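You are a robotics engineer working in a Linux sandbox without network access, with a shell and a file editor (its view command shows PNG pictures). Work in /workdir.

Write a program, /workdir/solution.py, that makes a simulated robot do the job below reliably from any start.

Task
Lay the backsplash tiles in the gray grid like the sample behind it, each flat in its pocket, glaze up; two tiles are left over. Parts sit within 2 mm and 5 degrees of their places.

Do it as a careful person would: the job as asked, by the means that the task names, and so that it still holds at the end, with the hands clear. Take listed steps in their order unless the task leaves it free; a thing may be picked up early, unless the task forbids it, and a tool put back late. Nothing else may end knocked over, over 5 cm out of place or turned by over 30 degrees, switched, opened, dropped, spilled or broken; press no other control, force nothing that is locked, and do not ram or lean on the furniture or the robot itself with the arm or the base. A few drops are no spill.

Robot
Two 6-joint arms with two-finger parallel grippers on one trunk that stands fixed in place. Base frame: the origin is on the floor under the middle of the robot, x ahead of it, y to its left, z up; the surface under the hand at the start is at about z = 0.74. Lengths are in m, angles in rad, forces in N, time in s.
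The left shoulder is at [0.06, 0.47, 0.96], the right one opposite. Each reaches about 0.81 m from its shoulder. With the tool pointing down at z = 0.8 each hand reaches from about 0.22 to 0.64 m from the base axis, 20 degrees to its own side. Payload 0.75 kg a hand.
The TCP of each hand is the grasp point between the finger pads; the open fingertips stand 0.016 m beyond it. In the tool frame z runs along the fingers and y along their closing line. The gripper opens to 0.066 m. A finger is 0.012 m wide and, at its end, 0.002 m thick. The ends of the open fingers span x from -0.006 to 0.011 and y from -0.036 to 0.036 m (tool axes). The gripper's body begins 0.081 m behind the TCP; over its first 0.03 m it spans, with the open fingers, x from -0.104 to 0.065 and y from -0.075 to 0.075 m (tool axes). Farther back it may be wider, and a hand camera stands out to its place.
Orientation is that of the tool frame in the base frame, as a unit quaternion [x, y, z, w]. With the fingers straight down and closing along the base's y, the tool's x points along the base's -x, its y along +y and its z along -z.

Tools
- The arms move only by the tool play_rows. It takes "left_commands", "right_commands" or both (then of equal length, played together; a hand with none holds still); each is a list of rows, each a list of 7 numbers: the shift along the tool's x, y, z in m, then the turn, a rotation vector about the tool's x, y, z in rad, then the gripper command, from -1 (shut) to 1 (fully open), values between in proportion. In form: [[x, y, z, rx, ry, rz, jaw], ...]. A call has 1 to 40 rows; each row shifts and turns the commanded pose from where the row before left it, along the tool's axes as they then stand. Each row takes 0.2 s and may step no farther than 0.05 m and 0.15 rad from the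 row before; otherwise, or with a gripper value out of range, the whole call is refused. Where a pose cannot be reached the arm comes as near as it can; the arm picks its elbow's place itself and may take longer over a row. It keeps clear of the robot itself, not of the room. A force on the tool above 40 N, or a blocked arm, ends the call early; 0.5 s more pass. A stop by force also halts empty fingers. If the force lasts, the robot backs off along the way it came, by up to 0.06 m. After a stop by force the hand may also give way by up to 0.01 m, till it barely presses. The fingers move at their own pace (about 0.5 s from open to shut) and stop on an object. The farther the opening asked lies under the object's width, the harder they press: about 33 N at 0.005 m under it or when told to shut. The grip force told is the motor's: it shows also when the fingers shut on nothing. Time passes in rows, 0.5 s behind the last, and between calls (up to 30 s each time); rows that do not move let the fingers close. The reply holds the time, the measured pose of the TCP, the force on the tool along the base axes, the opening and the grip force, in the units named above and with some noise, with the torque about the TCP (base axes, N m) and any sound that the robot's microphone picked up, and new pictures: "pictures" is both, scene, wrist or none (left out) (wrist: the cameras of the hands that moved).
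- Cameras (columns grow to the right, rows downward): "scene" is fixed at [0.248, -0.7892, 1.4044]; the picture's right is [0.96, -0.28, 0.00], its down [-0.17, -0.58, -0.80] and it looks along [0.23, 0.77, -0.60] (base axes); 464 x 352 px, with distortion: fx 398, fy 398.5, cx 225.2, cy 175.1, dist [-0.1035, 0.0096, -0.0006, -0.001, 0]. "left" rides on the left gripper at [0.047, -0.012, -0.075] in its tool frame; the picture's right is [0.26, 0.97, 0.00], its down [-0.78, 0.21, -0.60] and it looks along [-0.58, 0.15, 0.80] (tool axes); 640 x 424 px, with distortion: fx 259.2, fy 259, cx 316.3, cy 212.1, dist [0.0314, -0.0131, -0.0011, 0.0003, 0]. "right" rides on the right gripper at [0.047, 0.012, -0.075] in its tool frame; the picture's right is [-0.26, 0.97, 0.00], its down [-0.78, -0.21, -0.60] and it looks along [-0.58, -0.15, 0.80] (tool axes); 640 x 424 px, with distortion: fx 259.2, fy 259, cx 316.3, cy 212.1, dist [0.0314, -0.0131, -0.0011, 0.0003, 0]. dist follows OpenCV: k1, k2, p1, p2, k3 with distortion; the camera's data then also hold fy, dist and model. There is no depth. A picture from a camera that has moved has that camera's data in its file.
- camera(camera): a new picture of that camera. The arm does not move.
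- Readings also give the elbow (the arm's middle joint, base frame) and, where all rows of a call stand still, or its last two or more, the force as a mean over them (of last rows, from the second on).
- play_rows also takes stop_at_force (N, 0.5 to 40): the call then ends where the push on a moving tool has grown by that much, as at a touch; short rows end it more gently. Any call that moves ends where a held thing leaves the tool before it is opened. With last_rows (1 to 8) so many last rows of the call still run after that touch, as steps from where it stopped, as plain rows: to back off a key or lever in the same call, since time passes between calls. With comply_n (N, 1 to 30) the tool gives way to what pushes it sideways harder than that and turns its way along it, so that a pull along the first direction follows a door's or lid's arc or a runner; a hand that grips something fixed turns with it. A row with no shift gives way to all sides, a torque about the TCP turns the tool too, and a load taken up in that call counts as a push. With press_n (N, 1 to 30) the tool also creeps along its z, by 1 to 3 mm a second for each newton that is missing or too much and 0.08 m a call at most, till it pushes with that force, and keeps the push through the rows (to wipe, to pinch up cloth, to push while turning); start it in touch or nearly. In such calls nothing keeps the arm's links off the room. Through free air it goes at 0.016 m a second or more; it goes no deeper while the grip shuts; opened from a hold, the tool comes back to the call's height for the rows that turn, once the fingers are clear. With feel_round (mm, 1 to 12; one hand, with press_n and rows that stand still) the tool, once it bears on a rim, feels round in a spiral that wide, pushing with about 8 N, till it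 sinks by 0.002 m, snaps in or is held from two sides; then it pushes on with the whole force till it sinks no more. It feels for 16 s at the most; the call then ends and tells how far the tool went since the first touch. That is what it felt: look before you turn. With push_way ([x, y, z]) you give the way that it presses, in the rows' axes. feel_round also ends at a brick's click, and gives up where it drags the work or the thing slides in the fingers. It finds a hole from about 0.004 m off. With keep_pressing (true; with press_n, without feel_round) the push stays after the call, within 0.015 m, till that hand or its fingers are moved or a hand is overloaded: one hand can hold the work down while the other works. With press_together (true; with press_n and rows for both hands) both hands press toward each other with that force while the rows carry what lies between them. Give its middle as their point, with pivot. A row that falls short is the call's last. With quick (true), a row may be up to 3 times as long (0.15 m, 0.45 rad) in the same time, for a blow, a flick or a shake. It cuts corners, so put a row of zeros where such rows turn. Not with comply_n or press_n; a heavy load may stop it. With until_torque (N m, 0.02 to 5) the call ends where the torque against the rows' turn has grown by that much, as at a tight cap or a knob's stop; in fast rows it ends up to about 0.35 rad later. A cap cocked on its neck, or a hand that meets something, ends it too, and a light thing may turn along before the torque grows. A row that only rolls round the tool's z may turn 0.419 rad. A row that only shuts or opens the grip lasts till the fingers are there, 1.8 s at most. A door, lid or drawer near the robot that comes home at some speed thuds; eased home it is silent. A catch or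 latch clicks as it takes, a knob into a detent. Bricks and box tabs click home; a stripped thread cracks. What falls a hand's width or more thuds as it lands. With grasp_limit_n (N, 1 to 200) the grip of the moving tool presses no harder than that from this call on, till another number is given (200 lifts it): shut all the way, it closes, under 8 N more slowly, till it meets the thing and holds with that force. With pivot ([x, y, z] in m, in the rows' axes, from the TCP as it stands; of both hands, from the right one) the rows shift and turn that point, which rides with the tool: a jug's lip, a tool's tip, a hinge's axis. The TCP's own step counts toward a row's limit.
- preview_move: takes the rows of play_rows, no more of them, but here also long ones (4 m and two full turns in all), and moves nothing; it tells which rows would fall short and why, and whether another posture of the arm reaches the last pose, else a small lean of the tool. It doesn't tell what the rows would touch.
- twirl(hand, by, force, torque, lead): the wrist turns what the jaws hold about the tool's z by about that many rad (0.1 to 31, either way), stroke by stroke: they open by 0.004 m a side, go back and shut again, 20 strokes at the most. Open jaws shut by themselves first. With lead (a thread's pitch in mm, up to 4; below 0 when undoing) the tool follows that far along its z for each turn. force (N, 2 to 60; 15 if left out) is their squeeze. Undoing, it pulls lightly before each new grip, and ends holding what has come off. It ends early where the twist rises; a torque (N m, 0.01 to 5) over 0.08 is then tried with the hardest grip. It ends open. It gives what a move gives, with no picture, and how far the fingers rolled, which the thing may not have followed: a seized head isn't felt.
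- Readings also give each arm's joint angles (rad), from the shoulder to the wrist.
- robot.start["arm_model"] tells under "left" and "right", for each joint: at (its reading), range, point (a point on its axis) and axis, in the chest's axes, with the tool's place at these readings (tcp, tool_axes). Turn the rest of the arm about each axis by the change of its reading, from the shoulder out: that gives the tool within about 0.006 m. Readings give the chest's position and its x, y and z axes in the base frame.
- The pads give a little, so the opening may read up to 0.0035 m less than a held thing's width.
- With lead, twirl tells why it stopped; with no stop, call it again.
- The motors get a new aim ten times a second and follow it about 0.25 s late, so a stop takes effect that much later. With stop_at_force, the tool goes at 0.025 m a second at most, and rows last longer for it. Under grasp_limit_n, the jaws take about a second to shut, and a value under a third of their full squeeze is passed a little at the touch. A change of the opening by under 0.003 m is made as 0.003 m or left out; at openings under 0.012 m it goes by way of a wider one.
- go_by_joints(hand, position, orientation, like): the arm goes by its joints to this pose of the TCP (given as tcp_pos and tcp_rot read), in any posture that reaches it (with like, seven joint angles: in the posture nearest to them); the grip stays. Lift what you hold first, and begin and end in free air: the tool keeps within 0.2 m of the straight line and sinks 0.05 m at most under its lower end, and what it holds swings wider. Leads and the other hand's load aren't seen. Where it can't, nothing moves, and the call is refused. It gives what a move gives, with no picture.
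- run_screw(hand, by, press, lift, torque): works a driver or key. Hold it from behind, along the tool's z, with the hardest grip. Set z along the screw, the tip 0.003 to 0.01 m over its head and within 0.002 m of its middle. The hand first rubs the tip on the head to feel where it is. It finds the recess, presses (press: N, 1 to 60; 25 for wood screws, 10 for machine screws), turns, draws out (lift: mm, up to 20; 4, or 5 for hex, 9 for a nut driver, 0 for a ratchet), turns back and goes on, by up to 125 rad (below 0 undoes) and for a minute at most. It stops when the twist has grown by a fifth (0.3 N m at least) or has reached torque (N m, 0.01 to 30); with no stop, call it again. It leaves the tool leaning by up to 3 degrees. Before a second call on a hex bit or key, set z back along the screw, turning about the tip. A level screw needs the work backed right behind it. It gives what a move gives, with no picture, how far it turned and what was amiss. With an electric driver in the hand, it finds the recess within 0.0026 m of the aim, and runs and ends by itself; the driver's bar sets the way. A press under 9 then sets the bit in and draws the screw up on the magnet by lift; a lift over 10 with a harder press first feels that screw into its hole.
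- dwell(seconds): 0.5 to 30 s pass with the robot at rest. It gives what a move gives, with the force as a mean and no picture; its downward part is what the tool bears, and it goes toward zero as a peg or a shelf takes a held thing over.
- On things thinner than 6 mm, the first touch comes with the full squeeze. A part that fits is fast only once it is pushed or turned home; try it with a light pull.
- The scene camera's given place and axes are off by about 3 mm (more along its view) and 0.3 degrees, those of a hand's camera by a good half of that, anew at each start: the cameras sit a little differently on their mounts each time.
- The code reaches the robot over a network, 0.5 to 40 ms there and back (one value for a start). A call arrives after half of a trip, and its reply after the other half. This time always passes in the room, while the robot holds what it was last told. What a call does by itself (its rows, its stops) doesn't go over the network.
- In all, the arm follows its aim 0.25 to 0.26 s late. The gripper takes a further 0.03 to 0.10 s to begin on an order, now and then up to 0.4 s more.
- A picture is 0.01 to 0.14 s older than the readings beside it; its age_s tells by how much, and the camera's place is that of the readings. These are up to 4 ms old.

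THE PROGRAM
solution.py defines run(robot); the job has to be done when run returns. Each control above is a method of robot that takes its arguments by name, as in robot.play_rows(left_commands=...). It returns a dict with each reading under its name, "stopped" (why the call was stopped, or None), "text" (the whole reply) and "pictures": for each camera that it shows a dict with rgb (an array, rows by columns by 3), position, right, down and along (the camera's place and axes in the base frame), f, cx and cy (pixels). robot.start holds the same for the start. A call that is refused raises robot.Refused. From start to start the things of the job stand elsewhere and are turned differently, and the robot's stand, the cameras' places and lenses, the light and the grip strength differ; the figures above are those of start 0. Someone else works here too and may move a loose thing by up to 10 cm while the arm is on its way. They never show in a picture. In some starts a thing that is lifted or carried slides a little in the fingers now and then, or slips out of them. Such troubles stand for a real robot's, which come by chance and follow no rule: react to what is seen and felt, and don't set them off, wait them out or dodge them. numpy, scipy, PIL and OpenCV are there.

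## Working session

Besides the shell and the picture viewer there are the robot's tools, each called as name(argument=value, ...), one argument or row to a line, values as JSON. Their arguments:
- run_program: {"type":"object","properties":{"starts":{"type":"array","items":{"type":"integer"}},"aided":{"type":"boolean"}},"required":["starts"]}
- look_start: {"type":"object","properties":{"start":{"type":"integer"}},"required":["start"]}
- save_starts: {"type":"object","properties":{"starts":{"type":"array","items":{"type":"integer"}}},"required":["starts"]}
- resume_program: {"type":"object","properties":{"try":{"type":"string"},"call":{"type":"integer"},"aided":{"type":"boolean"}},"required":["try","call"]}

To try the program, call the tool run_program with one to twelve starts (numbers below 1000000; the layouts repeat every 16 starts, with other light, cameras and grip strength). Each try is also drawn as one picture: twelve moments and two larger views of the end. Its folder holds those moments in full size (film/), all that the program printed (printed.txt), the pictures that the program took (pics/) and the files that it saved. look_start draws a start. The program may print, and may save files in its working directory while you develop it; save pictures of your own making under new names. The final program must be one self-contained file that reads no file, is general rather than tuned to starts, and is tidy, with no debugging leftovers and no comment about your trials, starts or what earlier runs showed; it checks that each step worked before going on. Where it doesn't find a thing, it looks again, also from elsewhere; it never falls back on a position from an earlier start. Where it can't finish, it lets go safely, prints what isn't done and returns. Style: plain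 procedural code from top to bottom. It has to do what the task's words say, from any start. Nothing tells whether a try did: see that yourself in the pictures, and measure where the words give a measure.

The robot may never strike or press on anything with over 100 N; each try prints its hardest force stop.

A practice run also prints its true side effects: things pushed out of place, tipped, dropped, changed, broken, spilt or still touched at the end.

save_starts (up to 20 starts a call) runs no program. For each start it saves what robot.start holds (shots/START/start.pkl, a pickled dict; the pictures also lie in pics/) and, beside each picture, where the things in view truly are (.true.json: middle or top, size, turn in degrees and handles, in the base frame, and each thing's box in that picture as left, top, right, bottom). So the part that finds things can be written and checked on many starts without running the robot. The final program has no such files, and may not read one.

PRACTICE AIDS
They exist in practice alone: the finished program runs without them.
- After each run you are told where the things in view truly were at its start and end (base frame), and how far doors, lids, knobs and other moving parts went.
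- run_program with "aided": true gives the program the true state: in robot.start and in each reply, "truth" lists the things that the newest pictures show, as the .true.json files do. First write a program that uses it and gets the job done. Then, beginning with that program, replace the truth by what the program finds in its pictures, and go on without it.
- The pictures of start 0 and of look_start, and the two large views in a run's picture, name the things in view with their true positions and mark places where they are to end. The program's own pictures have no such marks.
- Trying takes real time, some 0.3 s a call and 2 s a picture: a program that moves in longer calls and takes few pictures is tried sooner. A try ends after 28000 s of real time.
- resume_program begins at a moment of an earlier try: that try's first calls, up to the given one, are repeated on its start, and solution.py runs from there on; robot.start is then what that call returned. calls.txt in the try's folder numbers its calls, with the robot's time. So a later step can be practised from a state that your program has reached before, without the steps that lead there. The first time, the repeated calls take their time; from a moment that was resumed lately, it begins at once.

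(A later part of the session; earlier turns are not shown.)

```bash
cd /workdir; cat src/f_work.py src/g_run.py
```

```text
# ---------------------------------------------------------------- taking a tile
def nearest_frame(T, half, wanted):
    """The frame of a tile at T that is turned most like the wanted one."""
    period = np.pi / 2 if np.isclose(half[0], half[1]) else np.pi
    return T @ pose(rz(period * np.round(wrap(yaw_of(wanted) - yaw_of(T)) / period)))


def well_seen(fit):
    return fit["share"] > 0.6 and fit["sides"][::2].max() > 0.3 and fit["sides"][1::2].max() > 0.2


def vantage(job, way, skip):
    """A tool pose above a grip, from where the camera sees the tile well and from another side than at the grip."""
    arm, frame, boxes = way["arm"], way["frame"], obstacles(job, skip)
    outline = carry(frame, tile_edges(np.ones(3), way["half"] + 0.004)[0])

    def slant(T):
        eye = (T @ arm["mount"])[:3, 3] - frame[:3, 3]
        return eye[:2] / eye[2]

    def worth(T):
        q = joints_for(arm, T)
        sight = sample(arm["lens"]["free"], project(arm["lens"], carry(inv(T @ arm["mount"]), outline))) > 5
        fine = reachable(q) and abs(q - way["q"]).max() < 1 and headroom(boxes, carry(T, hand_points(OPEN))) > 0.01
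        return 5 * fine + 2 * min(sight.mean(), 0.8) + min(0.45, np.linalg.norm(slant(T) - slant(raised(frame, 0.012) @ way["grip"])))

    return max((pose(p=frame[:3, :2] @ [ahead, aside] + [0, 0, 0.04]) @ frame @ way["grip"]
                for ahead in (0, -0.025, 0.03, 0.055) for aside in (0, -0.045, 0.045)), key=worth)


def sight_tile(job, tile, way):
    """Look at a loose tile from two places, ending right above the grip. Returns its frame, or None."""
    arm, half = way["arm"], way["half"]
    arm["jaw"] = 1.0
    if not (make_way(job, arm) and travel(job, arm, vantage(job, way, tile))):
        return None
    was, first = tile["pose"], look(job, arm)
    seen = any(tile is other for other in note_tiles(job, first))
    frame = nearest_frame(tile["pose"] @ inv(was) @ way["frame"], half, way["frame"])
    fit = fit_tile([first], frame, half, [0.005, 0.005, 0.002, 0.005, 0.005, 0.05], search=8 if seen else 24)
    trace("first", seen, round(fit["share"], 2), fit["sides"], untwist(inv(way["frame"]) @ fit["pose"]) * 1000)  #dbg
    moved = untwist(inv(way["frame"]) @ fit["pose"])
    tile["lost"] = not seen and not well_seen(fit)
    if not well_seen(fit) or np.linalg.norm(moved[:2]) > 0.015 or abs(moved[5]) > 0.15:
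        return None
    if not follow(job, arm, straight(arm, raised(on_table(fit["pose"], way["frame"][2, 3]), 0.014) @ way["grip"])):
        return None
    fit = fit_tile([first, look(job, arm)], fit["pose"], half, [0.002, 0.002, 0.003, 0.005, 0.005, 0.02], search=12)
    trace("second", round(fit["share"], 2), fit["sides"], untwist(inv(way["frame"]) @ fit["pose"]) * 1000)  #dbg
    return on_table(fit["pose"], fit["pose"][2, 3]) if well_seen(fit) else None


def take(job, tile, way):
    """Close the fingers on a loose tile. Returns whether they hold it."""
    arm, part, frame = way["arm"], inv(way["grip"]), sight_tile(job, tile, way)
    if frame is None:
        return False
    set_opening(job, arm, way["opening"], rest=0)
    if not (follow(job, arm, straight(arm, raised(frame, 0.003) @ way["grip"]))
            and settle(job, arm, part, raised(frame, 0.0015), np.array([0.0015, 0.001, 0.0015, 0.015, 0.03, 0.02]))
            and sink(job, arm, part, frame[2, 3])):
        return False
    trace("down", miss(arm, inv(way["grip"]), frame) * 1000)  #dbg
    relax(job, arm)
    set_opening(job, arm, 0, rest=4)
    trace("shut", arm["width"], arm["squeeze"], miss(arm, inv(way["grip"]), frame) * 1000)  #dbg
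    grasp = squared(inv(tool_at(arm)) @ frame)
    arm["held"] = dict(tile=tile, half=way["half"], grasp=grasp, part=grasp)
    arm["load"] = 2200 * THICK * 4 * way["half"].prod()
    return gripped(arm)


def squared(part):
    """A held tile's frame in the tool's as the pads leave it: amid the fingers and square to them."""
    turn = np.arctan2(part[2, 0], part[0, 0])
    return pose(ry(-turn) @ np.diag([1.0, -1, -1]), part[:3, 3] * [1, 0, 1])


def gripped(arm):
    return abs(arm["width"] + 0.0012 - 2 * arm["held"]["half"][1]) < 0.003


def let_go(job, arm, opening):
    """Open the fingers, and note the tile as lying right under where it was held."""
    held = arm["held"]
    upright = pose(rz(np.pi / 2 * (held["half"][0] < held["half"][1])))
    held["tile"].update(pose=on_table(tool_at(arm) @ held["part"] @ upright, FLOOR), weight=0)
    relax(job, arm)
    arm["held"], arm["load"] = None, 0.0
    set_opening(job, arm, opening, rest=3)


def see_held(arm, view):
    """Measure anew how the tile sits in the fingers: first as it was taken, then as if it had slid."""
    held, tool = arm["held"], tool_at(arm, view["q"])
    for x, z, pitch, search in ((0.0015, 0.0008, 0.01, 8), (0.005, 0.003, 0.15, 36)):
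        fit = fit_tile([view], tool @ held["grasp"], held["half"], [x, 0.0003, z, 0.005, pitch, 0.005], search=search)
        trace("held", round(fit["share"], 2), fit["sides"], untwist(inv(tool @ held["grasp"]) @ fit["pose"]) * 1000)  #dbg
        if fit["share"] > 0.7 and fit["sides"][::2].max() > 0.5:
            held["part"] = inv(tool) @ fit["pose"]
            if search > 8:
                held["grasp"] = squared(held["part"])
            return True
    return False


def set_down(job, arm, frame):
    """Put the held tile on the table at this place. Returns whether it lies there."""
    held = arm["held"]
    if not (travel(job, arm, raised(frame, CARRY - TABLE) @ inv(held["part"])) and gripped(arm)):
        return False
    see_held(arm, look(job, arm))
    follow(job, arm, straight(arm, raised(frame, 0.006) @ inv(held["part"])))
    sink(job, arm, held["part"], FLOOR)
    trace("set down", miss(arm, held["part"], frame) * 1000)  #dbg
    if miss(arm, held["part"], frame)[2] < -0.007 or not gripped(arm):
        return False
    let_go(job, arm, opening_for(held["half"]))
    held["tile"]["stops"] += 1
    return True


def empty_hand(job, arm):
    """After a step has failed: put down what the hand still holds, or note that it has lost it."""
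    held = arm["held"]
    if not held:
        return
    places = [flat(x, y, yaw, FLOOR) for x, y, _ in free_spots(job, held["tile"]) for yaw in np.arange(0, 6.28, np.pi / 6)]
    boxes, tried = obstacles(job), []
    for frame in places:
        if not gripped(arm) or len(tried) > 3:
            break
        q = can_stand(arm, boxes, frame @ inv(held["part"]), OPEN, tips=False, margin=2)
        if q is not None and all(np.linalg.norm(frame[:2, 3] - spot) > 0.08 for spot in tried):
            tried.append(frame[:2, 3])
            if set_down(job, arm, frame):
                return
    let_go(job, arm, OPEN)
    held["tile"]["lost"] = True


def drag(job, tile):
    """Draw a tile that no straight grip reaches toward the arm, in a skew grip and barely lifted."""
    way = easiest(holds(job, tile["pose"], tile["half"], tile, rough=True))
    trace("drag", way and (way["arm"]["hand"], way["cost"]))  #dbg
    if way is None:
        return
    arm, boxes = way["arm"], obstacles(job, tile)
    inward = (shoulder(arm["hand"]) - tile["pose"][:3, 3]) * [1, 1, 0]
    shifts = [rz(turn) @ inward * length / np.linalg.norm(inward) for length in (0.07, 0.04) for turn in (0, 0.4, -0.4, 0.8, -0.8)]
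    ring = tile["pose"][:3, 3] + disc(np.linalg.norm(tile["half"])) - [0, 0, 0.005]
    shift = next((shift for shift in shifts if headroom(boxes, ring + shift) > 0), shifts[5])
    take(job, tile, way)
    if arm["held"]:
        end = pose(p=shift) @ tool_at(arm)
        route = straight(arm, raised(tool_at(arm), 0.004))
        route += straight(arm, raised(end, 0.004), route[-1], 0.008)
        follow(job, arm, route + straight(arm, end, route[-1]), 0.012)
        trace("dragged", arm["width"], shift)  #dbg
        let_go(job, arm, OPEN)
        tile["lost"] = True


# ---------------------------------------------------------------- laying a tile
def see_grid(job, view, covers=(), guess=None, without=None):
    """Measure the grid anew in a near view: about the guess, about its last place, then farther round.

    Returns its pose, or None."""
    eye = inv(view["pose"])
    covers = [(eye @ T, half) for T, half in covers]
    filled = [k for k in laid(job) if k != without]
    for start, shift, turn, search in [(guess, 0.0015, 0.004, 12), (job["grid"], 0.004, 0.012, 26), (None, 0.002, 0.006, 14)]:
        if search == 14:
            found = find_grid(job, view, job["grid"], 0.13, 48, covers)
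            trace("grid searched", found and (found["count"], round(found["share"], 2)))  #dbg
            start = found and on_table(view["pose"] @ found["pose"], FLOOR)
        if start is None:
            continue
        fit = fit_grid(view, eye @ start, [shift, shift, shift * 0.6, 0.003, 0.003, turn], (2, 1.5, 1.5), filled, covers, search)
        trace("grid", search, fit["count"], round(fit["share"], 2), untwist(inv(start) @ view["pose"] @ fit["pose"]) * 1000)  #dbg
        if fit["count"] >= 40 and fit["share"] > 0.66:
            job["grid"] = on_table(view["pose"] @ fit["pose"], FLOOR)
            return view["pose"] @ fit["pose"]
    return None


def seek_grid(job, arm):
    """Look for the grid from farther off."""
    for spec in GRID_VIEWS:
        view = look_at(job, arm, *job["grid"][:2, 3], *spec)
        if view is not None:
            covers = [(inv(arm["mount"]) @ arm["held"]["part"], arm["held"]["half"])] if arm["held"] else []
            fit = find_grid(job, view, job["grid"], 0.16, 180, covers)
            if fit:
                job["grid"] = on_table(view["pose"] @ fit["pose"], FLOOR)
                return True
    return False


def sight_pocket(job, arm, guess=None):
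    """Look at the held tile and at the grid under it. Returns the grid's pose, or None."""
    view = look(job, arm)
    if not (gripped(arm) and see_held(arm, view)):
        return None
    return see_grid(job, view, [(tool_at(arm, view["q"]) @ arm["held"]["part"], arm["held"]["half"])], guess)


def hover(job, arm, in_grid):
    """Carry the held tile till it is seen to hang over its pocket. Returns the grid's pose, or None."""
    for _ in range(3):
        tool = job["grid"] @ in_grid @ inv(arm["held"]["part"])
        if can_stand(arm, obstacles(job), tool, 2 * arm["held"]["half"][1], tips=False, margin=0.3) is None:
            return None
        if not travel(job, arm, raised(tool, 0.022)):
            return None
        grid = sight_pocket(job, arm)
        if grid is None and not (gripped(arm) and seek_grid(job, arm)):
            return None
        if grid is not None and np.linalg.norm(miss(arm, arm["held"]["part"], grid @ in_grid)[:2]) < 0.012:
            return grid
    return None


def lay(job, tile, way):
    """Line the held tile up with its pocket by sight, lower it between the ribs and let go."""
    arm, crowded = way["arm"], crowding(job, way)
    in_grid, under = inv(job["grid"]) @ way["frame"], pose(p=(0, 0, -THICK))
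    allowed = np.array([0.00035, 0.00035, 0.0012, 0.015, 0.02, 0.0004 / way["half"].max()])
    grid = hover(job, arm, in_grid)
    for attempt in range(6):
        if grid is None:
            return False
        part, target = arm["held"]["part"] @ under, grid @ in_grid @ under
        way_down = sinking(arm, part)
        slope = way_down[:2] / way_down[2]
        above = pose(p=(*(0.003 * slope), 0.0065))
        if attempt == 0:
            follow(job, arm, straight(arm, raised(target, 0.016) @ inv(part)))
            settle(job, arm, part, raised(target, 0.016), np.array([0.001, 0.001, 0.002, 0.03, 0.03, 0.02]), tries=4)
        follow(job, arm, straight(arm, target @ above @ inv(part)), learn=0)
        settle(job, arm, part, target @ above, 2.5 * allowed, slope, 3)
        grid = sight_pocket(job, arm, grid)
        if grid is None:
            return False
        part, target = arm["held"]["part"] @ under, grid @ in_grid @ under
        if not settle(job, arm, part, target @ above, allowed, slope, 10) and attempt < 2:
            continue
        trace("over", attempt, crowded, miss(arm, part, target) * 1000, slope, arm["q"], true_offset(job, tile))  #dbg
        sink(job, arm, part, target[2, 3] + (0.0018 if crowded else 0.001))
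        if 0.003 < -miss(arm, part, target)[2] < 0.0038:
            sink(job, arm, part, target[2, 3] + 0.001)
        landed = -miss(arm, part, target)[2] < 0.003
        trace("landed" if landed else "blocked", miss(arm, part, target) * 1000, true_offset(job, tile))  #dbg
        if landed:
            break
    else:
        return False
    let_go(job, arm, 2 * way["half"][1] + (0.0016 if crowded else 0.005))
    trace("released", crowded, arm["width"], miss(arm, part, target) * 1000, true_offset(job, tile))  #dbg
    tile["laid"] = True
    follow(job, arm, straight(arm, raised(tool_at(arm), 0.012)), learn=0)
    return True


def see_seat(job, tile, way):
    """How a tile lies in its pocket, from two views: its pose in the pocket's frame, or None."""
    arm, (middle, half), views = way["arm"], seat(tile["pocket"]), []
    arm["jaw"] = 1.0
    for place in (raised(way["frame"], 0.024) @ way["grip"], vantage(job, way, None)):
        if not (make_way(job, arm) and travel(job, arm, place)):
            return None
        view = look(job, arm)
        grid = see_grid(job, view, [(job["grid"] @ middle, half + 0.002)], without=tile["pocket"])
        if grid is None:
            return None
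        views.append(dict(view, pose=inv(grid @ middle) @ view["pose"]))
    others = [(inv(middle) @ seat(k)[0], seat(k)[1] - 0.002) for k in laid(job) if k != tile["pocket"]]
    home = fit_tile(views, np.eye(4), half, [0.0005, 0.0005, 0.0003, 0.003, 0.003, 0.01], (2, 2, 1.5), others=others)
    free = fit_tile(views, pose(p=(0, 0, 0.001)), half, [0.002, 0.002, 0.0015, 0.08, 0.08, 0.03], search=12, others=others)
    for fit in (home, free):  #dbg
        trace("seat", round(fit["share"], 2), fit["sides"], untwist(fit["pose"]) * 1000, carry(fit["pose"], corners(half, 0))[:, 2] * 1000, true_offset(job, tile))  #dbg
    fit = home if home["share"] > free["share"] - 0.18 or carry(free["pose"], corners(half, 0))[:, 2].max() < 0.0028 else free
    return fit["pose"] if well_seen(fit) else None


def wipe(job, tile, side, along):
    """Brush with shut fingers, just above the laid tiles, against one side of a tile that rests on a rib."""
    middle, half = seat(tile["pocket"])
    out = SIDES[side]
    point = out * (abs(out[:2]) @ half) + along * np.cross(out, [0, 0, 1.0]) * (abs(out[1::-1]) @ half)
    edge = middle @ pose(rz(side * np.pi / 2), point)
    boxes, ways = obstacles(job), []
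    for arm in job["arms"].values():
        for turn in np.arange(0, 6.28, np.pi / 4):
            for tilt in TILTS:
                grip = pose(rz(turn)) @ grip_pose(half, tilt, depth=-0.0018)
                ends = [job["grid"] @ edge @ pose(p=(x, 0, 0)) @ grip for x in (0.014, -0.005)]
                q = [can_stand(arm, boxes, T, 0, tips=False, margin=0.5) for T in ends]
                if q[0] is not None and q[1] is not None:
                    ways.append((abs(np.cos(turn)) + tilt + 0.2 * abs(q[0] - arm["q"]).max(), arm, grip))
    if not ways:
        return
    _, arm, grip = min(ways, key=lambda way: way[0])
    start, end = edge @ pose(p=(0.014, 0, 0)), edge @ pose(p=(-0.001, 0, 0))
    set_opening(job, arm, 0, rest=0)
    if not (make_way(job, arm) and travel(job, arm, raised(job["grid"] @ start, 0.02) @ grip)):
        return
    grid = see_grid(job, look(job, arm), [(job["grid"] @ middle, half + 0.002)], without=tile["pocket"])
    if grid is None or np.linalg.norm(miss(arm, inv(grip), grid @ start)[:2]) > 0.012:
        return
    follow(job, arm, straight(arm, raised(grid @ start, 0.003) @ grip))
    sink(job, arm, inv(grip), (grid @ start)[2, 3])
    trace("wipe from", miss(arm, inv(grip), grid @ start) * 1000)  #dbg
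    follow(job, arm, straight(arm, grid @ end @ grip, step=0.004), 0.004, learn=0)
    trace("wipe to", miss(arm, inv(grip), grid @ end) * 1000)  #dbg


def make_good(job, tile, way):
    """See that a laid tile lies flat in its pocket, and brush it in if it doesn't. Returns whether it does."""
    in_grid, half, done = inv(job["grid"]) @ way["frame"], seat(tile["pocket"])[1], np.zeros((4, 2))
    for _ in range(7):
        lie = see_seat(job, tile, dict(way, frame=job["grid"] @ in_grid))
        if lie is None:
            return False
        if carry(lie, corners(half, 0))[:, 2].max() < 0.0028:
            return True
        # The side, and its end, that stands highest and farthest out over a rib.
        ends = np.array([[out * (abs(out[:2]) @ half) + along * np.cross(out, [0, 0, 1.0]) * (abs(out[1::-1]) @ half)
                          for along in (-1, 1)] for out in SIDES]) - [0, 0, THICK]
        off = carry(lie, ends) - ends
        score = (off * SIDES[:, None]).sum(2) + 0.3 * off[..., 2] - 0.0008 * done
        side, end = np.unravel_index(score.argmax(), score.shape)
        trace("wipe", side, end, (score * 1000).ravel())  #dbg
        done[side] += 1
        wipe(job, tile, side, (2 * end - 1) * min(0.6, abs(score[side, 0] - score[side, 1]) / 0.003))
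    return False


# ---------------------------------------------------------------- drawing the grid within reach
def hardest_pocket(job, shift):
    """The cost of the best grip at the worst empty pocket, were the grid shifted so."""
    moved = dict(job, grid=pose(p=shift) @ job["grid"])
    ways = [easiest(holds(moved, moved["grid"] @ seat(k)[0], seat(k)[1], None, tips=False))
            for k in range(len(POCKETS)) if k not in laid(job)]
    return max(way["cost"] if way else 9 for way in ways)


def wanted_shift(job):
    """The least shift of the grid, over free table, that brings its empty pockets within reach. None if none helps."""
    boxes = [part[:-4] for part in obstacles(job)]
    outline = carry(job["grid"], tile_edges(np.ones(3), BOARD + 0.008)[0]) - [0, 0, 0.005]
    best = hardest_pocket(job, np.zeros(3)) - 0.3, None
    for length in (0.02, 0.032, 0.042, 0.07, 0.1):
        if best[0] < (1.7 if length < 0.05 else 8):
            break
        for bearing in np.radians([180, 158, 202, 135, 225]):
            shift = length * np.array([np.cos(bearing), np.sin(bearing), 0])
            cost = hardest_pocket(job, shift) + 0.6 * (headroom(boxes, outline + shift) < 0)
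            best = (cost, shift) if cost < best[0] else best
    return best[1]


def pull_grid(job, shift):
    """Pinch a rib between empty pockets and slide the grid by this shift."""
    boxes, ways, toward = obstacles(job), [], shift / np.linalg.norm(shift)
    around = np.array([[x, y, 0] for x in (-0.016, 0.014) for y in (-0.013, 0.013)])
    for point, along in zip(*rib_points([0.5])):
        for turn in (0, np.pi):
            rib = pose(rz(np.arctan2(along[1], along[0]) + turn), point)
            lever = job["grid"][:3, :3] @ point
            if over_laid(job, carry(job["grid"] @ rib, around)).any():
                continue
            for arm in job["arms"].values():
                for tilt in TILTS[:6]:
                    grip = grip_pose(np.zeros(2), tilt, depth=0)
                    if all(can_stand(arm, boxes, pose(p=part * shift) @ job["grid"] @ rib @ grip, 0.016, False, 2) is not None for part in (0, 1)):
                        ways.append((3 * abs(np.cross(lever, toward)[2]) - lever @ toward + 0.05 * tilt, arm, rib, grip))
    if not ways:
        return
    _, arm, rib, grip = min(ways, key=lambda way: way[0])
    set_opening(job, arm, 0.016, rest=0)
    if not (make_way(job, arm) and travel(job, arm, raised(job["grid"] @ rib, 0.03) @ grip)):
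        return
    grid = see_grid(job, look(job, arm))
    if grid is None or np.linalg.norm(miss(arm, inv(grip), grid @ rib)[:2]) > 0.012:
        seek_grid(job, arm)
        return
    follow(job, arm, straight(arm, raised(grid @ rib, 0.006) @ grip))
    settle(job, arm, inv(grip), raised(grid @ rib, 0.005), np.array([0.002, 0.001, 0.002, 0.03, 0.03, 0.03]))
    sink(job, arm, inv(grip), (grid @ rib)[2, 3] - 0.0005)
    relax(job, arm)
    set_opening(job, arm, 0, rest=4)
    trace("pinched", arm["width"], miss(arm, inv(grip), grid @ rib) * 1000, shift)  #dbg
    follow(job, arm, straight(arm, pose(p=shift) @ tool_at(arm), step=0.006), 0.006, learn=0)
    trace("pulled", arm["width"], miss(arm, inv(grip), pose(p=shift) @ grid @ rib) * 1000)  #dbg
    relax(job, arm)
    set_opening(job, arm, 0.012, rest=4)
    job["grid"] = pose(p=shift) @ job["grid"]
    seek_grid(job, arm)
    trace("now", untwist(inv(pose(p=shift) @ grid) @ job["grid"]) * 1000)  #dbg


# ---------------------------------------------------------------- the job
def find_again(job, tile):
    """Look for a tile that is not where it was: round that place first, then all over the table."""
    x, y = tile["pose"][:2, 3]
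    hand = "left" if y > 0 else "right"
    for heading, tilt, distance in ((-0.6, 0.5, 0.22), (0.3, 0.6, 0.28), (-1.4, 0.6, 0.28)):
        view = look_at(job, job["arms"][hand], x, y, heading, tilt, distance)
        if view is not None:
            note_tiles(job, view)
        if not tile["lost"]:
            return True
    return search_table(job, lambda: not tile["lost"], hand)


def advance(job, tile):
    """Do the next step that brings this tile toward its pocket."""
    if tile["lost"] and not find_again(job, tile):
        return
    if not pocket_holds(job, tile["pocket"]):
        shift = wanted_shift(job)
        if shift is not None:
            pull_grid(job, shift)
        return
    plan = plan_move(job, tile)
    trace("=====", true_name(job, tile), plan and (plan[0]["arm"]["hand"], plan[0]["half"], round(plan[0]["cost"], 1), round(plan[1]["cost"], 1), plan[2]))  #dbg
    if plan is None:
        if tile["waits"]:
            drag(job, tile)
        tile["waits"] = True
        return
    first, second, direct = plan
    if take(job, tile, first):
        in_grid = inv(job["grid"]) @ second["frame"]
        if not direct:
            set_down(job, first["arm"], second["frame"])
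        elif lay(job, tile, second):
            good = make_good(job, tile, dict(second, frame=job["grid"] @ in_grid))
            trace("good", good, true_offset(job, tile))  #dbg
    empty_hand(job, first["arm"])


def urgency(tile):
    """Inner pockets come first, while the fingers have room round them."""
    column, row, width, height = POCKETS[tile["pocket"]]
    return tile["waits"], tile["tries"] // 4, (column == 0) + (row == 0) + (column + width == 8) + (row + height == 4), width * height


def run(robot):
    job = dict(robot=robot, arms={hand: new_arm(robot.start, hand) for hand in SIDE}, sightings=[], places=[], views=[],
               grid=flat(0.48, 0, 0, FLOOR), sample=flat(0.68, -0.05, -np.pi / 2, TABLE), glazes={}, tiles=[], wanted=[])
    take_readings(job, robot.start)
    print(survey(job), len(job["tiles"]), len(job["wanted"]))
    shift = wanted_shift(job)
    if shift is not None:
        pull_grid(job, shift)
    while True:
        left = [tile for tile in job["wanted"] if not tile["laid"] and tile["tries"] < 5]
        if not left:
            break
        tile = min(left, key=urgency)
        tile["tries"] += 1
        advance(job, tile)
    for arm in job["arms"].values():
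        park(job, arm)
```

```bash
cd /workdir; cat dev/dbg.py dev/mk.sh dev/final.sh dev/S.py dev/show.py dev/ovl.py
```

```text
import pickle, time
np.set_printoptions(precision=2, suppress=True, linewidth=220)
LOG = []
TR = []
NAMES=['large cream','short brown','square teal','short black','square white','short white','square black','short teal','small yellow','long brown','small teal','small cream']
class Spy:
    def __init__(s,r): s.r=r;s.start=r.start;s.Refused=r.Refused;s.n=0;s.truth={t['name']:t for t in r.start.get('truth',[])}
    def __getattr__(s,k):
        def f(**a):
            if k=='play_rows' and s.truth and False:a['pictures']='wrist'
            r=getattr(s.r,k)(**a);s.n+=1;s.last=r;s.clock=r.get('clock')
            for t in r.get('truth',[]):s.truth[t['name']]=t
            return r
        return f
SPY=[None]
def trace(*a):
    TR.append(' '.join([f'[{SPY[0].n} p{len(LOG)}]']+[str(x).replace('np.float64','').replace('np.int64','') for x in a]));open('trace.txt','a').write(TR[-1]+'\n')
CALLS=[]
def trace_call(arm,part):
    import sys as _s
    r=SPY[0].last
    CALLS.append(dict(n=SPY[0].n,hand=arm['hand'],fn=[_s._getframe(i).f_code.co_name for i in (2,3)],rows=len(part),aim=arm['aim'].copy(),q=arm['q'].copy(),sag=sag(arm,arm['q']),jaw=arm['jaw'],width=arm['width'],tool=tool_at(arm),force=r[arm['hand']+'_wrist_force'],lag={k:v.copy() for k,v in arm['lag'].items()},stopped=r['stopped'],clock=r['clock']))
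def tpose(t): return flat(*t['centre'][:2],np.radians(t['yaw']),t['centre'][2])
def true_name(job,tile):
    if 'name' not in tile and SPY[0].truth:
        c=[t for t in SPY[0].truth.values() if t['name'].endswith('tile')]
        tile['name']=min(c,key=lambda t:np.linalg.norm(np.array(t['centre'][:2])-tile['pose'][:2,3]))['name']
    return tile.get('name',tile['pocket'] is not None and NAMES[tile['pocket']])
def true_offset(job,tile):
    th=SPY[0].truth
    if not th:return ''
    t=th[true_name(job,tile)];d=inv(tpose(th['laying grid'])@seat(tile['pocket'])[0])@tpose(t)
    return 'TRUE',((d[:3,3]+[0,0,.002])*1000).round(1),round(np.degrees(wrap(yaw_of(d),np.pi/2)),1),t.get('tilt')
_look=look
def look(job,arm):
    v=_look(job,arm)
    LOG.append(dict(tag=str(SPY[0].n),hand=arm['hand'],rgb=cv2.imencode('.png',v['colour'].astype(np.uint8))[1],view={k:v[k] for k in('f','fy','cx','cy','dist','q','pose')},mount=arm['mount'],width=arm['width'],truth=dict(SPY[0].truth),G=job['grid'],laid=laid(job),fn=__import__('sys')._getframe(1).f_code.co_name,held=arm['held'] and dict(part=arm['held']['part'],grasp=arm['held']['grasp'],half=arm['held']['half'],pocket=arm['held']['tile']['pocket']),tiles=[{k:t[k] for k in('pose','half','pocket','laid','looks','shade')} for t in job['tiles']]))
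    return v
_run=run
def run(robot):
    SPY[0]=Spy(robot);LOG.clear();CALLS.clear();t0=time.time();c0=time.process_time()
    try:_run(SPY[0])
    finally:
        pickle.dump(LOG,open('log.pkl','wb'));pickle.dump(CALLS,open('calls.pkl','wb'));print('calls',SPY[0].n,'pics',len(LOG),'real',round(time.time()-t0),'cpu',round(time.process_time()-c0))
CHEAT={}
def cheat(job,tile): return np.array(CHEAT.get(tile['pocket'],(0,0)))/1000
cd /workdir; cat src/[a-z]_*.py dev/dbg.py $1 > solution.py; python -m py_compile solution.py
cd /workdir; cat src/[a-z]_*.py | grep -v '#dbg' > solution.py; python -m py_compile solution.py
import glob,pickle,json,sys,time
for _f in sorted(glob.glob('/workdir/src/[a-y]_*.py')): exec(compile(open(_f).read(),_f,'exec'))
np.set_printoptions(precision=4,suppress=True,linewidth=180)
from lib import sheet,plot
def truth(s):
    th={}
    for c in ['scene','left','right']:
        for t in json.load(open(f'/workdir/shots/{s}/pics/000_{c}.true.json'))['things']: th[t['name']]=t
    return th
def start(s): return pickle.load(open(f'/workdir/shots/{s}/start.pkl','rb'))
def tcp(r,h): return pose(Rotation.from_quat(r[h+'_tcp_rot']).as_matrix(),r[h+'_tcp_pos'])
def rgb(e): return e['rgb'] if e['rgb'].ndim==3 else cv2.imdecode(e['rgb'],1)
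def trace(*a):pass
def log(r): return pickle.load(open(glob.glob(f'/workdir/runs/{r}*/log.pkl')[0],'rb'))
def logview(e):
    v=make_view(dict(e['view'],rgb=rgb(e)),e['mount'],e['width']);v['pose']=e['view']['pose'];v['q']=e['view']['q'];return v
def outline(im,v,T,half,col=(0,0,255),k=1,o=(0,0)):
    P=np.array([[1,1,0],[1,-1,0],[-1,-1,0],[-1,1,0]])*np.r_[half,0];u=(project(v,carry(inv(v['pose'])@T,P))-o+.5)*k-.5
    cv2.polylines(im,[(u*16).round().astype(np.int32)],True,col,1,cv2.LINE_AA,4)
from S import *
L=log(sys.argv[1]);sel=eval(sys.argv[2]);sc=float(sys.argv[3]) if len(sys.argv)>3 else .6
cols=int(sys.argv[4]) if len(sys.argv)>4 else 4
crop=eval(sys.argv[5]) if len(sys.argv)>5 else (0,0,640,424)
ims=[]
for i in sel:
    if i>=len(L):break
    im=cv2.resize(rgb(L[i])[crop[1]:crop[3],crop[0]:crop[2],::-1],None,fx=sc,fy=sc,interpolation=cv2.INTER_AREA if sc<1 else cv2.INTER_CUBIC);cv2.putText(im,f"{i} {L[i]['tag']}",(3,im.shape[0]-6),0,.45,(0,255,255));ims.append(im)
cv2.imwrite('m.png',sheet(ims,cols))
from S import *
# overlay of held tile + grid fit on chosen pictures
L=log(sys.argv[1]);sel=eval(sys.argv[2]);k=float(sys.argv[3]);cols=int(sys.argv[4]);crop=eval(sys.argv[5]) if len(sys.argv)>5 else (0,0,640,424)
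ims=[]
for i in sel:
    e=L[i];v=logview(e);n=L[min(i+1,len(L)-1)]
    im=cv2.resize(rgb(e)[crop[1]:crop[3],crop[0]:crop[2],::-1],None,fx=k,fy=k,interpolation=cv2.INTER_CUBIC);o=np.array(crop[:2])
    G=n['G']
    for kk in range(12):
        m,h=seat(kk);outline(im,v,G@raised(m,-THICK+RIB),h+.0015,(0,200,0),k,o)
    if e['held']:
        h=(n['held'] or e['held']);T=v['pose']@inv(e['mount'])@h['part'];outline(im,v,T,h['half'],(0,0,255),k,o)
    cv2.putText(im,f"{i} {e['tag']}",(3,im.shape[0]-6),0,.45,(0,255,255));ims.append(im)
cv2.imwrite('m.png',sheet(ims,cols))
```

```bash
cd /workdir; sed -n 148,185p src/b_vision.py; ls runs | tail -30; ls runs/016*/ | head -30; cat dev/t23.py; cat dev/t21.py; cat dev/summ.py
```

```text
    across = np.vstack([0 * parts + out for _, _, out in lines])
    image = np.log(np.mean([view["gray"] for view in views], 0) + 40)

    def measure(T, reach):
        _, pixel, tangent, normal = edges_in_picture(views[0], T, points, along, across)
        return (pixel_shifts(views[0], T, points, normal), rises(image, pixel, tangent, normal, reach) / 0.5,
                np.full(len(points), 2.5))

    fit = fit_edges(measure, inv(nominal), [0.002] * 3 + [0.003] * 3, (16, 12, 8, 5, 3, 2, 2))
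    return inv(fit["pose"]) if fit["share"] > 0.6 else None


# ---------------------------------------------------------------- seeing the grid
def half_size(shape):
    return (np.array(shape) * PITCH - GROUT) / 2


def seat(k):
    """A tile in pocket k: its top's middle in the grid's frame (origin amid the floor), and its half sizes."""
    column, row, width, height = POCKETS[k]
    return pose(p=((column + width / 2 - 4) * PITCH, (2 - row - height / 2) * PITCH, THICK)), half_size((width, height))


def cell_owners():
    """The pocket that each cell belongs to, with a border of -1."""
    owner = np.full((10, 6), -1)
    for k, (column, row, width, height) in enumerate(POCKETS):
        owner[column + 1:column + width + 1, row + 1:row + height + 1] = k
    return owner


def rib_points(parts):
    """Points on the ribs in the grid's frame, at these parts of each cell's side, and the ribs' directions."""
    owner, found = cell_owners(), []
    for column in range(9):
        for row in range(5):
            for part in parts:
                if owner[column, row + 1] != owner[column + 1, row + 1]:
004_start0
004_start12
005_start12
006_start12
007_start12
008_start12
009_start12
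010_start12
011_start1
012_start9
013_start4
013_start9
014_start9
015_start0
015_start2
015_start3
015_start5
015_start6
015_start7
016_start10
016_start11
016_start13
016_start14
016_start15
016_start2
016_start5
016_start7
016_start8
017_start7
018_start7
runs/016_start10/:
calls.pkl
calls.txt
film
film.png
log.pkl
pics
printed.txt
solution.py
trace.txt

runs/016_start11/:
calls.pkl
calls.txt
film
film.png
log.pkl
pics
printed.txt
solution.py
trace.txt

runs/016_start13/:
calls.pkl
calls.txt
film
film.png
log.pkl
pics
printed.txt
from S import *
np.set_printoptions(precision=2,suppress=True,linewidth=200)
D=pickle.load(open('/tmp/seat.pkl','rb'));R=[]
for d in D:
    V=[dict(logview(e),pose=e['gp']) for e in d['vs']]
    for k in d['laid']:
        middle,half=seat(k)
        gap=(abs((middle[:2,3]-seat(d['own'])[0][:2,3]))-half-seat(d['own'])[1]).max()
        if gap>.005:continue
        others=[(seat(j)[0],seat(j)[1]-.002) for j in d['laid'] if j!=k]
        home=fit_tile(V,middle,half,[.0003,.0003,.0003,.003,.003,.006],(2,1.5,1.5),others=others)
        free=fit_tile(V,raised(middle,.001),half,[.002,.002,.0015,.08,.08,.04],search=12,others=others)
        c=corners(half,0);oh=carry(inv(middle)@home['pose'],c)-c;of=carry(inv(middle)@free['pose'],c)-c
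        col=[np.linalg.norm(looks(g,t)-d['looks'][k]) for v in V for g,t in[(glaze_colour(v,middle,half),table_colour(v))] if g is not None and t is not None]
        R.append([k==d['own'],d['z'][k]>.7585,k,home['share'],home['sides'].min(),abs(oh[:,:2]).max()*1000,free['share'],free['sides'].min(),abs(of[:,:2]).max()*1000,of[:,2].max()*1000,min(col,default=np.nan),int(d['run'][9:]),d['i']])
R=np.array(R);np.save('/tmp/R.npy',R)
print('own bad k | hshare hmin hoff | fshare fmin foff fz | col')
print(R[R[:,1]>0])
for own in(1,0):
    m=(R[:,0]==own)&(R[:,1]==0);print(own,m.sum());print(np.nanpercentile(R[m,3:11],[0,2,10,50,90,98,100],axis=0))
m=(R[:,1]==0)&(R[:,9]>2.8)&(R[:,8]>1.3)&(R[:,6]>.6);print(R[m])
import re,glob,sys,numpy as np
np.set_printoptions(precision=2,suppress=True,linewidth=220)
R=[]
for f in glob.glob(f'/workdir/runs/{sys.argv[1]}*/trace.txt'):
    L=open(f).read().split('\n')
    for i,l in enumerate(L):
        if '] over ' in l:
            A=[np.array(x.split(),float) for x in re.findall(r'\[([-\d\. ]+)\]',l)[:3]]
            n=next(x for x in L[i+1:] if re.search('] (landed|blocked)',x));B=np.array(re.findall(r'\[([-\d\. ]+)\]',n)[0].split(),float)
            sl=A[1];pred=A[0][:2]-(A[0][2]-B[2])*sl
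            R.append([A[2][2],'landed' in n,*(B[:2]-pred),*sl,B[2],int(l.split('over ')[1].split()[1]),*(A[0][:2]-(A[0][2]+3.5)*sl),*B[:2]])
R=np.array(R)
for a,b in((0,.7),(.7,.85),(.85,1),(1,1.2),(1.2,1.5),(1.5,3)):
    m=(R[:,0]>=a)&(R[:,0]<b);u=R[m,4:6]/np.linalg.norm(R[m,4:6],axis=1,keepdims=True);rad=(R[m,2:4]*u).sum(1);tan=R[m,2]*u[:,1]-R[m,3]*u[:,0];ok=R[m,1]>0
    print(a,b,m.sum(),'landed',R[m,1].mean().round(2),'slope',np.linalg.norm(R[m,4:6],axis=1).mean().round(2),'radial drift ok',rad[ok].mean().round(2),rad[ok].std().round(2),'blocked',rad[~ok].round(1),'tan',tan.std().round(2))
import json,pickle,numpy as np,cv2
for s in range(16):
    d=pickle.load(open(f'shots/{s}/start.pkl','rb'))
    th={}
    for c in ['scene','left','right']:
        for t in json.load(open(f'shots/{s}/pics/000_{c}.true.json'))['things']: th[t['name']]=t
    print('== start',s,'scene',d['pictures']['scene']['position'],d['pictures']['scene']['rgb'].shape,d['pictures']['scene']['f'],d['pictures']['left']['rgb'].shape,d['pictures']['left']['f'],d['pictures']['right']['f'], d['left_tcp_pos'], d['right_tcp_pos'], d['chest position'], d['arm_model']['left']['point'][1])
    for n in sorted(th):
        t=th[n]; print('   ',n,t['centre'],t['size'],t['yaw'],t['tilt'],t['foot_top_z'])
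```

View /workdir/start0/pics/000_scene.png

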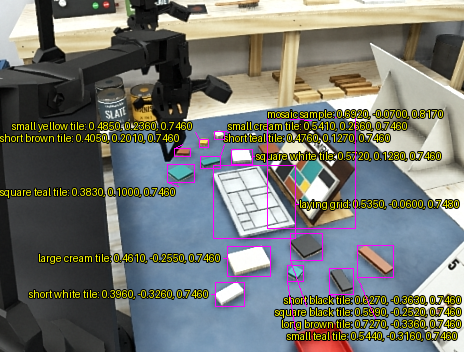

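```bash
cd /workdir; sed -n 185,203p src/b_vision.py; cut -c1-220 runs/016_start10/trace.txt | sed -n 30,90p; cat runs/016_start10/printed.txt
```

```text
                if owner[column, row + 1] != owner[column + 1, row + 1]:
                    found.append([column - 4, 2 - row - part, 0, 0, 1, 0])
                if owner[column + 1, row] != owner[column + 1, row + 1]:
                    found.append([column + part - 4, 2 - row, 0, 1, 0, 0])
    found = np.array(found, float)
    return found[:, :3] * PITCH, found[:, 3:]


RIB_POINTS, RIB_WAYS = rib_points((0.2, 0.4, 0.6, 0.8))
RIB_SECTION = np.array([[-1, 0], [1, 0], [-1, 2], [1, 2], [-0.2, 4], [0.2, 4]]) / 1000


def owners_at(points):
    """The pockets whose cells lie under these points of the grid's frame, or -1."""
    cells = np.clip(np.floor([5 + points[:, 0] / PITCH, 3 - points[:, 1] / PITCH]).astype(int), 0, [[9], [5]])
    return cell_owners()[cells[0], cells[1]]


def grid_edges(eye, laid):
[48 p15] travel 0 0 30
[52 p16] study (0.62, 0.22, -0.6, 0.6, 0.27) ((509), (0.98))
[52 p16] travel 0 0 3
[55 p17] study (0.45, 0.2, -0.9, 0.4, 0.28) None
[55 p17] travel 0 0 4
[58 p18] study (0.54, 0.36, -0.5, 0.45, 0.28) ((115), (0.99))
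[58 p18] calibrated [1.73 1.68 2.23 1.91 2.09 2.73 1.94 1.46 1.07 2.69 2.79 2.57 1.48 3.4  2.28 2.26 4.51] [-1.03 -0.4   0.1   3.43  0.23 -0.92] [ 0.01  0.21 -0.36 -2.6   0.13  0.16]
[58 p18] travel 0 0 35
[62 p19] travel 0 0 38
[66 p19] travel 0 0 17
[69 p20] rivals 11 [-0.03  0.01] [[-0.27687883377075195, 0.009265422821044922], [-0.6041287869857004, 0.08882045892979828], [-0.3654097617814421, -0.008264028789130051]] ['short white tile', 'small cream tile', 'small wh
[69 p20] match 0 [-0.52  0.06  0.23] [-0.48  0.04  0.3 ] 0.09 [ 0.45 -0.2 ] large cream tile
[69 p20] match 1 [-1.09 -0.23 -0.18] [-1.19 -0.17 -0.06] 0.17 [0.5  0.31] short brown tile
[69 p20] match 2 [ 0.35  0.62 -0.09] [0.33 0.65 0.03] 0.13 [0.46 0.12] square teal tile
[69 p20] match 3 [-0.27 -0.04 -0.38] [-0.28 -0.03 -0.25] 0.13 [ 0.58 -0.32] short black tile
[69 p20] match 4 [-0.39  0.01  0.32] [-0.42  0.    0.35] 0.04 [0.58 0.11] square white tile
[69 p20] match 5 [-0.34 -0.03 -0.3 ] [-0.41  0.01  0.33] 0.63 [ 0.4  -0.37] short white tile
[69 p20] match 6 [-0.25 -0.05 -0.53] [-0.28 -0.04 -0.24] 0.29 [ 0.63 -0.25] square black tile
[69 p20] match 7 [ 0.4   0.67 -0.13] [0.33 0.64 0.  ] 0.16 [0.54 0.17] short teal tile
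[69 p20] match 8 [-1.41  0.69  0.08] [-1.22  0.6   0.18] 0.23 [0.53 0.23] small yellow tile
[69 p20] match 9 [-1.19 -0.22 -0.21] [-0.99 -0.15 -0.01] 0.3 [ 0.7  -0.27] long brown tile
[69 p20] match 10 [ 0.44  0.7  -0.12] [0.25 0.54 0.06] 0.29 [ 0.55 -0.21] small teal tile
[69 p20] match 11 [-0.5   0.06  0.27] [-0.48  0.04  0.31] -0.14 [0.57 0.27] small cream tile
[69 p20] travel 0 0 21
[73 p21] grid 26 209 0.97 [ 0.68  0.09  0.87  2.6  -0.82 -3.32]
[74 p21] settled 0 [-0.2  -0.47 -1.84 -3.47 -0.68  0.97]
[79 p21] pinched 0.0018 [  1.92   0.4   -1.36   4.08 -11.06   1.27] [-0.03 -0.03  0.  ]
[80 p21] pulled 0.0018 [ 1.32 -1.07 -1.26  1.45 -9.62 -1.99]
[82 p21] travel 0 0 29
[86 p22] now [ 0.94  0.92 -0.87 -2.6   0.82  2.39]
[86 p22] ===== small yellow tile ('left', array([0.01, 0.01]), (0.1), (0.1), False)
[86 p22] travel 0 0 10
[88 p22] travel 0 0 36
[92 p23] first True 1.0 [1. 1. 1. 1.] [0.8  0.37 2.17 0.12 0.5  6.24]
[94 p24] second 1.0 [1. 1. 1. 1.] [1.33 0.63 3.17 0.67 0.26 5.1 ]
[97 p24] settled 2 [ 0.66 -0.49  0.89 -3.81 -5.28  0.55]
[99 p24] down [-0.49 -0.63 -0.33 -2.94 -0.98 -1.71]
[101 p24] shut 0.0234 33.0 [-0.42 -0.44 -0.43 -2.94 -1.01 -1.68]
[101 p24] travel 0 0 6
[104 p25] held 1.0 [1.   0.14 1.   0.29] [ 0.33  0.12 -0.04  0.36 -0.02  0.62]
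[108 p25] set down [ 2.12  1.87 -0.93  1.78 -6.22  9.88]
[110 p25] ===== small yellow tile ('right', array([0.01, 0.01]), (0.1), (0.1), True)
[110 p25] travel 0.4 0.05 33
[113 p25] travel 0 0 34
[117 p26] first True 1.0 [1. 1. 1. 1.] [ 0.39  1.11  1.76 -0.03  0.18 -6.15]
[119 p27] second 1.0 [1. 1. 1. 1.] [ 0.23  1.58  1.14 -0.03  0.1  -5.12]
[121 p27] settled 1 [-0.19 -0.3  -0.52 -2.43 -0.86  4.19]
[122 p27] down [-0.1   0.3  -0.14 -2.14 -2.63  2.45]
[124 p27] shut 0.0234 32.9 [-0.49  0.04 -0.24 -4.23  1.47  4.24]
[124 p27] travel 0 0 5
[127 p28] held 1.0 [1.   0.14 1.   0.14] [ 0.64 -0.06  0.62 -0.03 -0.1  -0.24]
[127 p28] grid 26 291 0.96 [-0.17 -0.58  0.56  0.81  3.93 -3.51]
[128 p28] settled 0 [ 0.03  0.13  0.05 -3.67 -2.76 -0.7 ]
[130 p28] settled 1 [-0.85  0.05  0.61 -1.76 -2.57  2.37]
[131 p29] held 0.94 [1.   0.14 1.   0.14] [ 0.54 -0.13  0.74 -0.   -0.26 -0.94]
[131 p29] grid 12 237 0.96 [-0.09  0.28  0.29  1.03  0.71  1.47]
[134 p29] settled 3 [-0.14  0.15  0.31 -4.13 -3.81 -0.15]
[134 p29] over 0 0 [-0.74 -0.41 -6.19 -4.13 -3.81 -0.15] [0.22 0.21] [ 0.81  0.94  1.06 -0.41  0.85 -2.15] ('TRUE', array([1.6, 0.5, 5. ]), (0.0), 0)
[135 p29] landed [  0.67   0.71  -1.36   3.55 -10.06   1.51] ('TRUE', array([-0.5, -0.5,  1. ]), (0.0), 1)
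[137 p29] released 0 0.0304 [  1.01   0.22  -1.26   0.68 -12.4    4.95] ('TRUE', array([ 0.5, -0.5, -0. ]), (0.0), 0)
[138 p29] travel 0 0 1
None 15 12
calls 751 pics 128 real 765 cpu 107
```

```bash
cd /workdir/dev; python show.py 016_start10 "range(78,90)" 0.6 4
```

```text
(no output)
```

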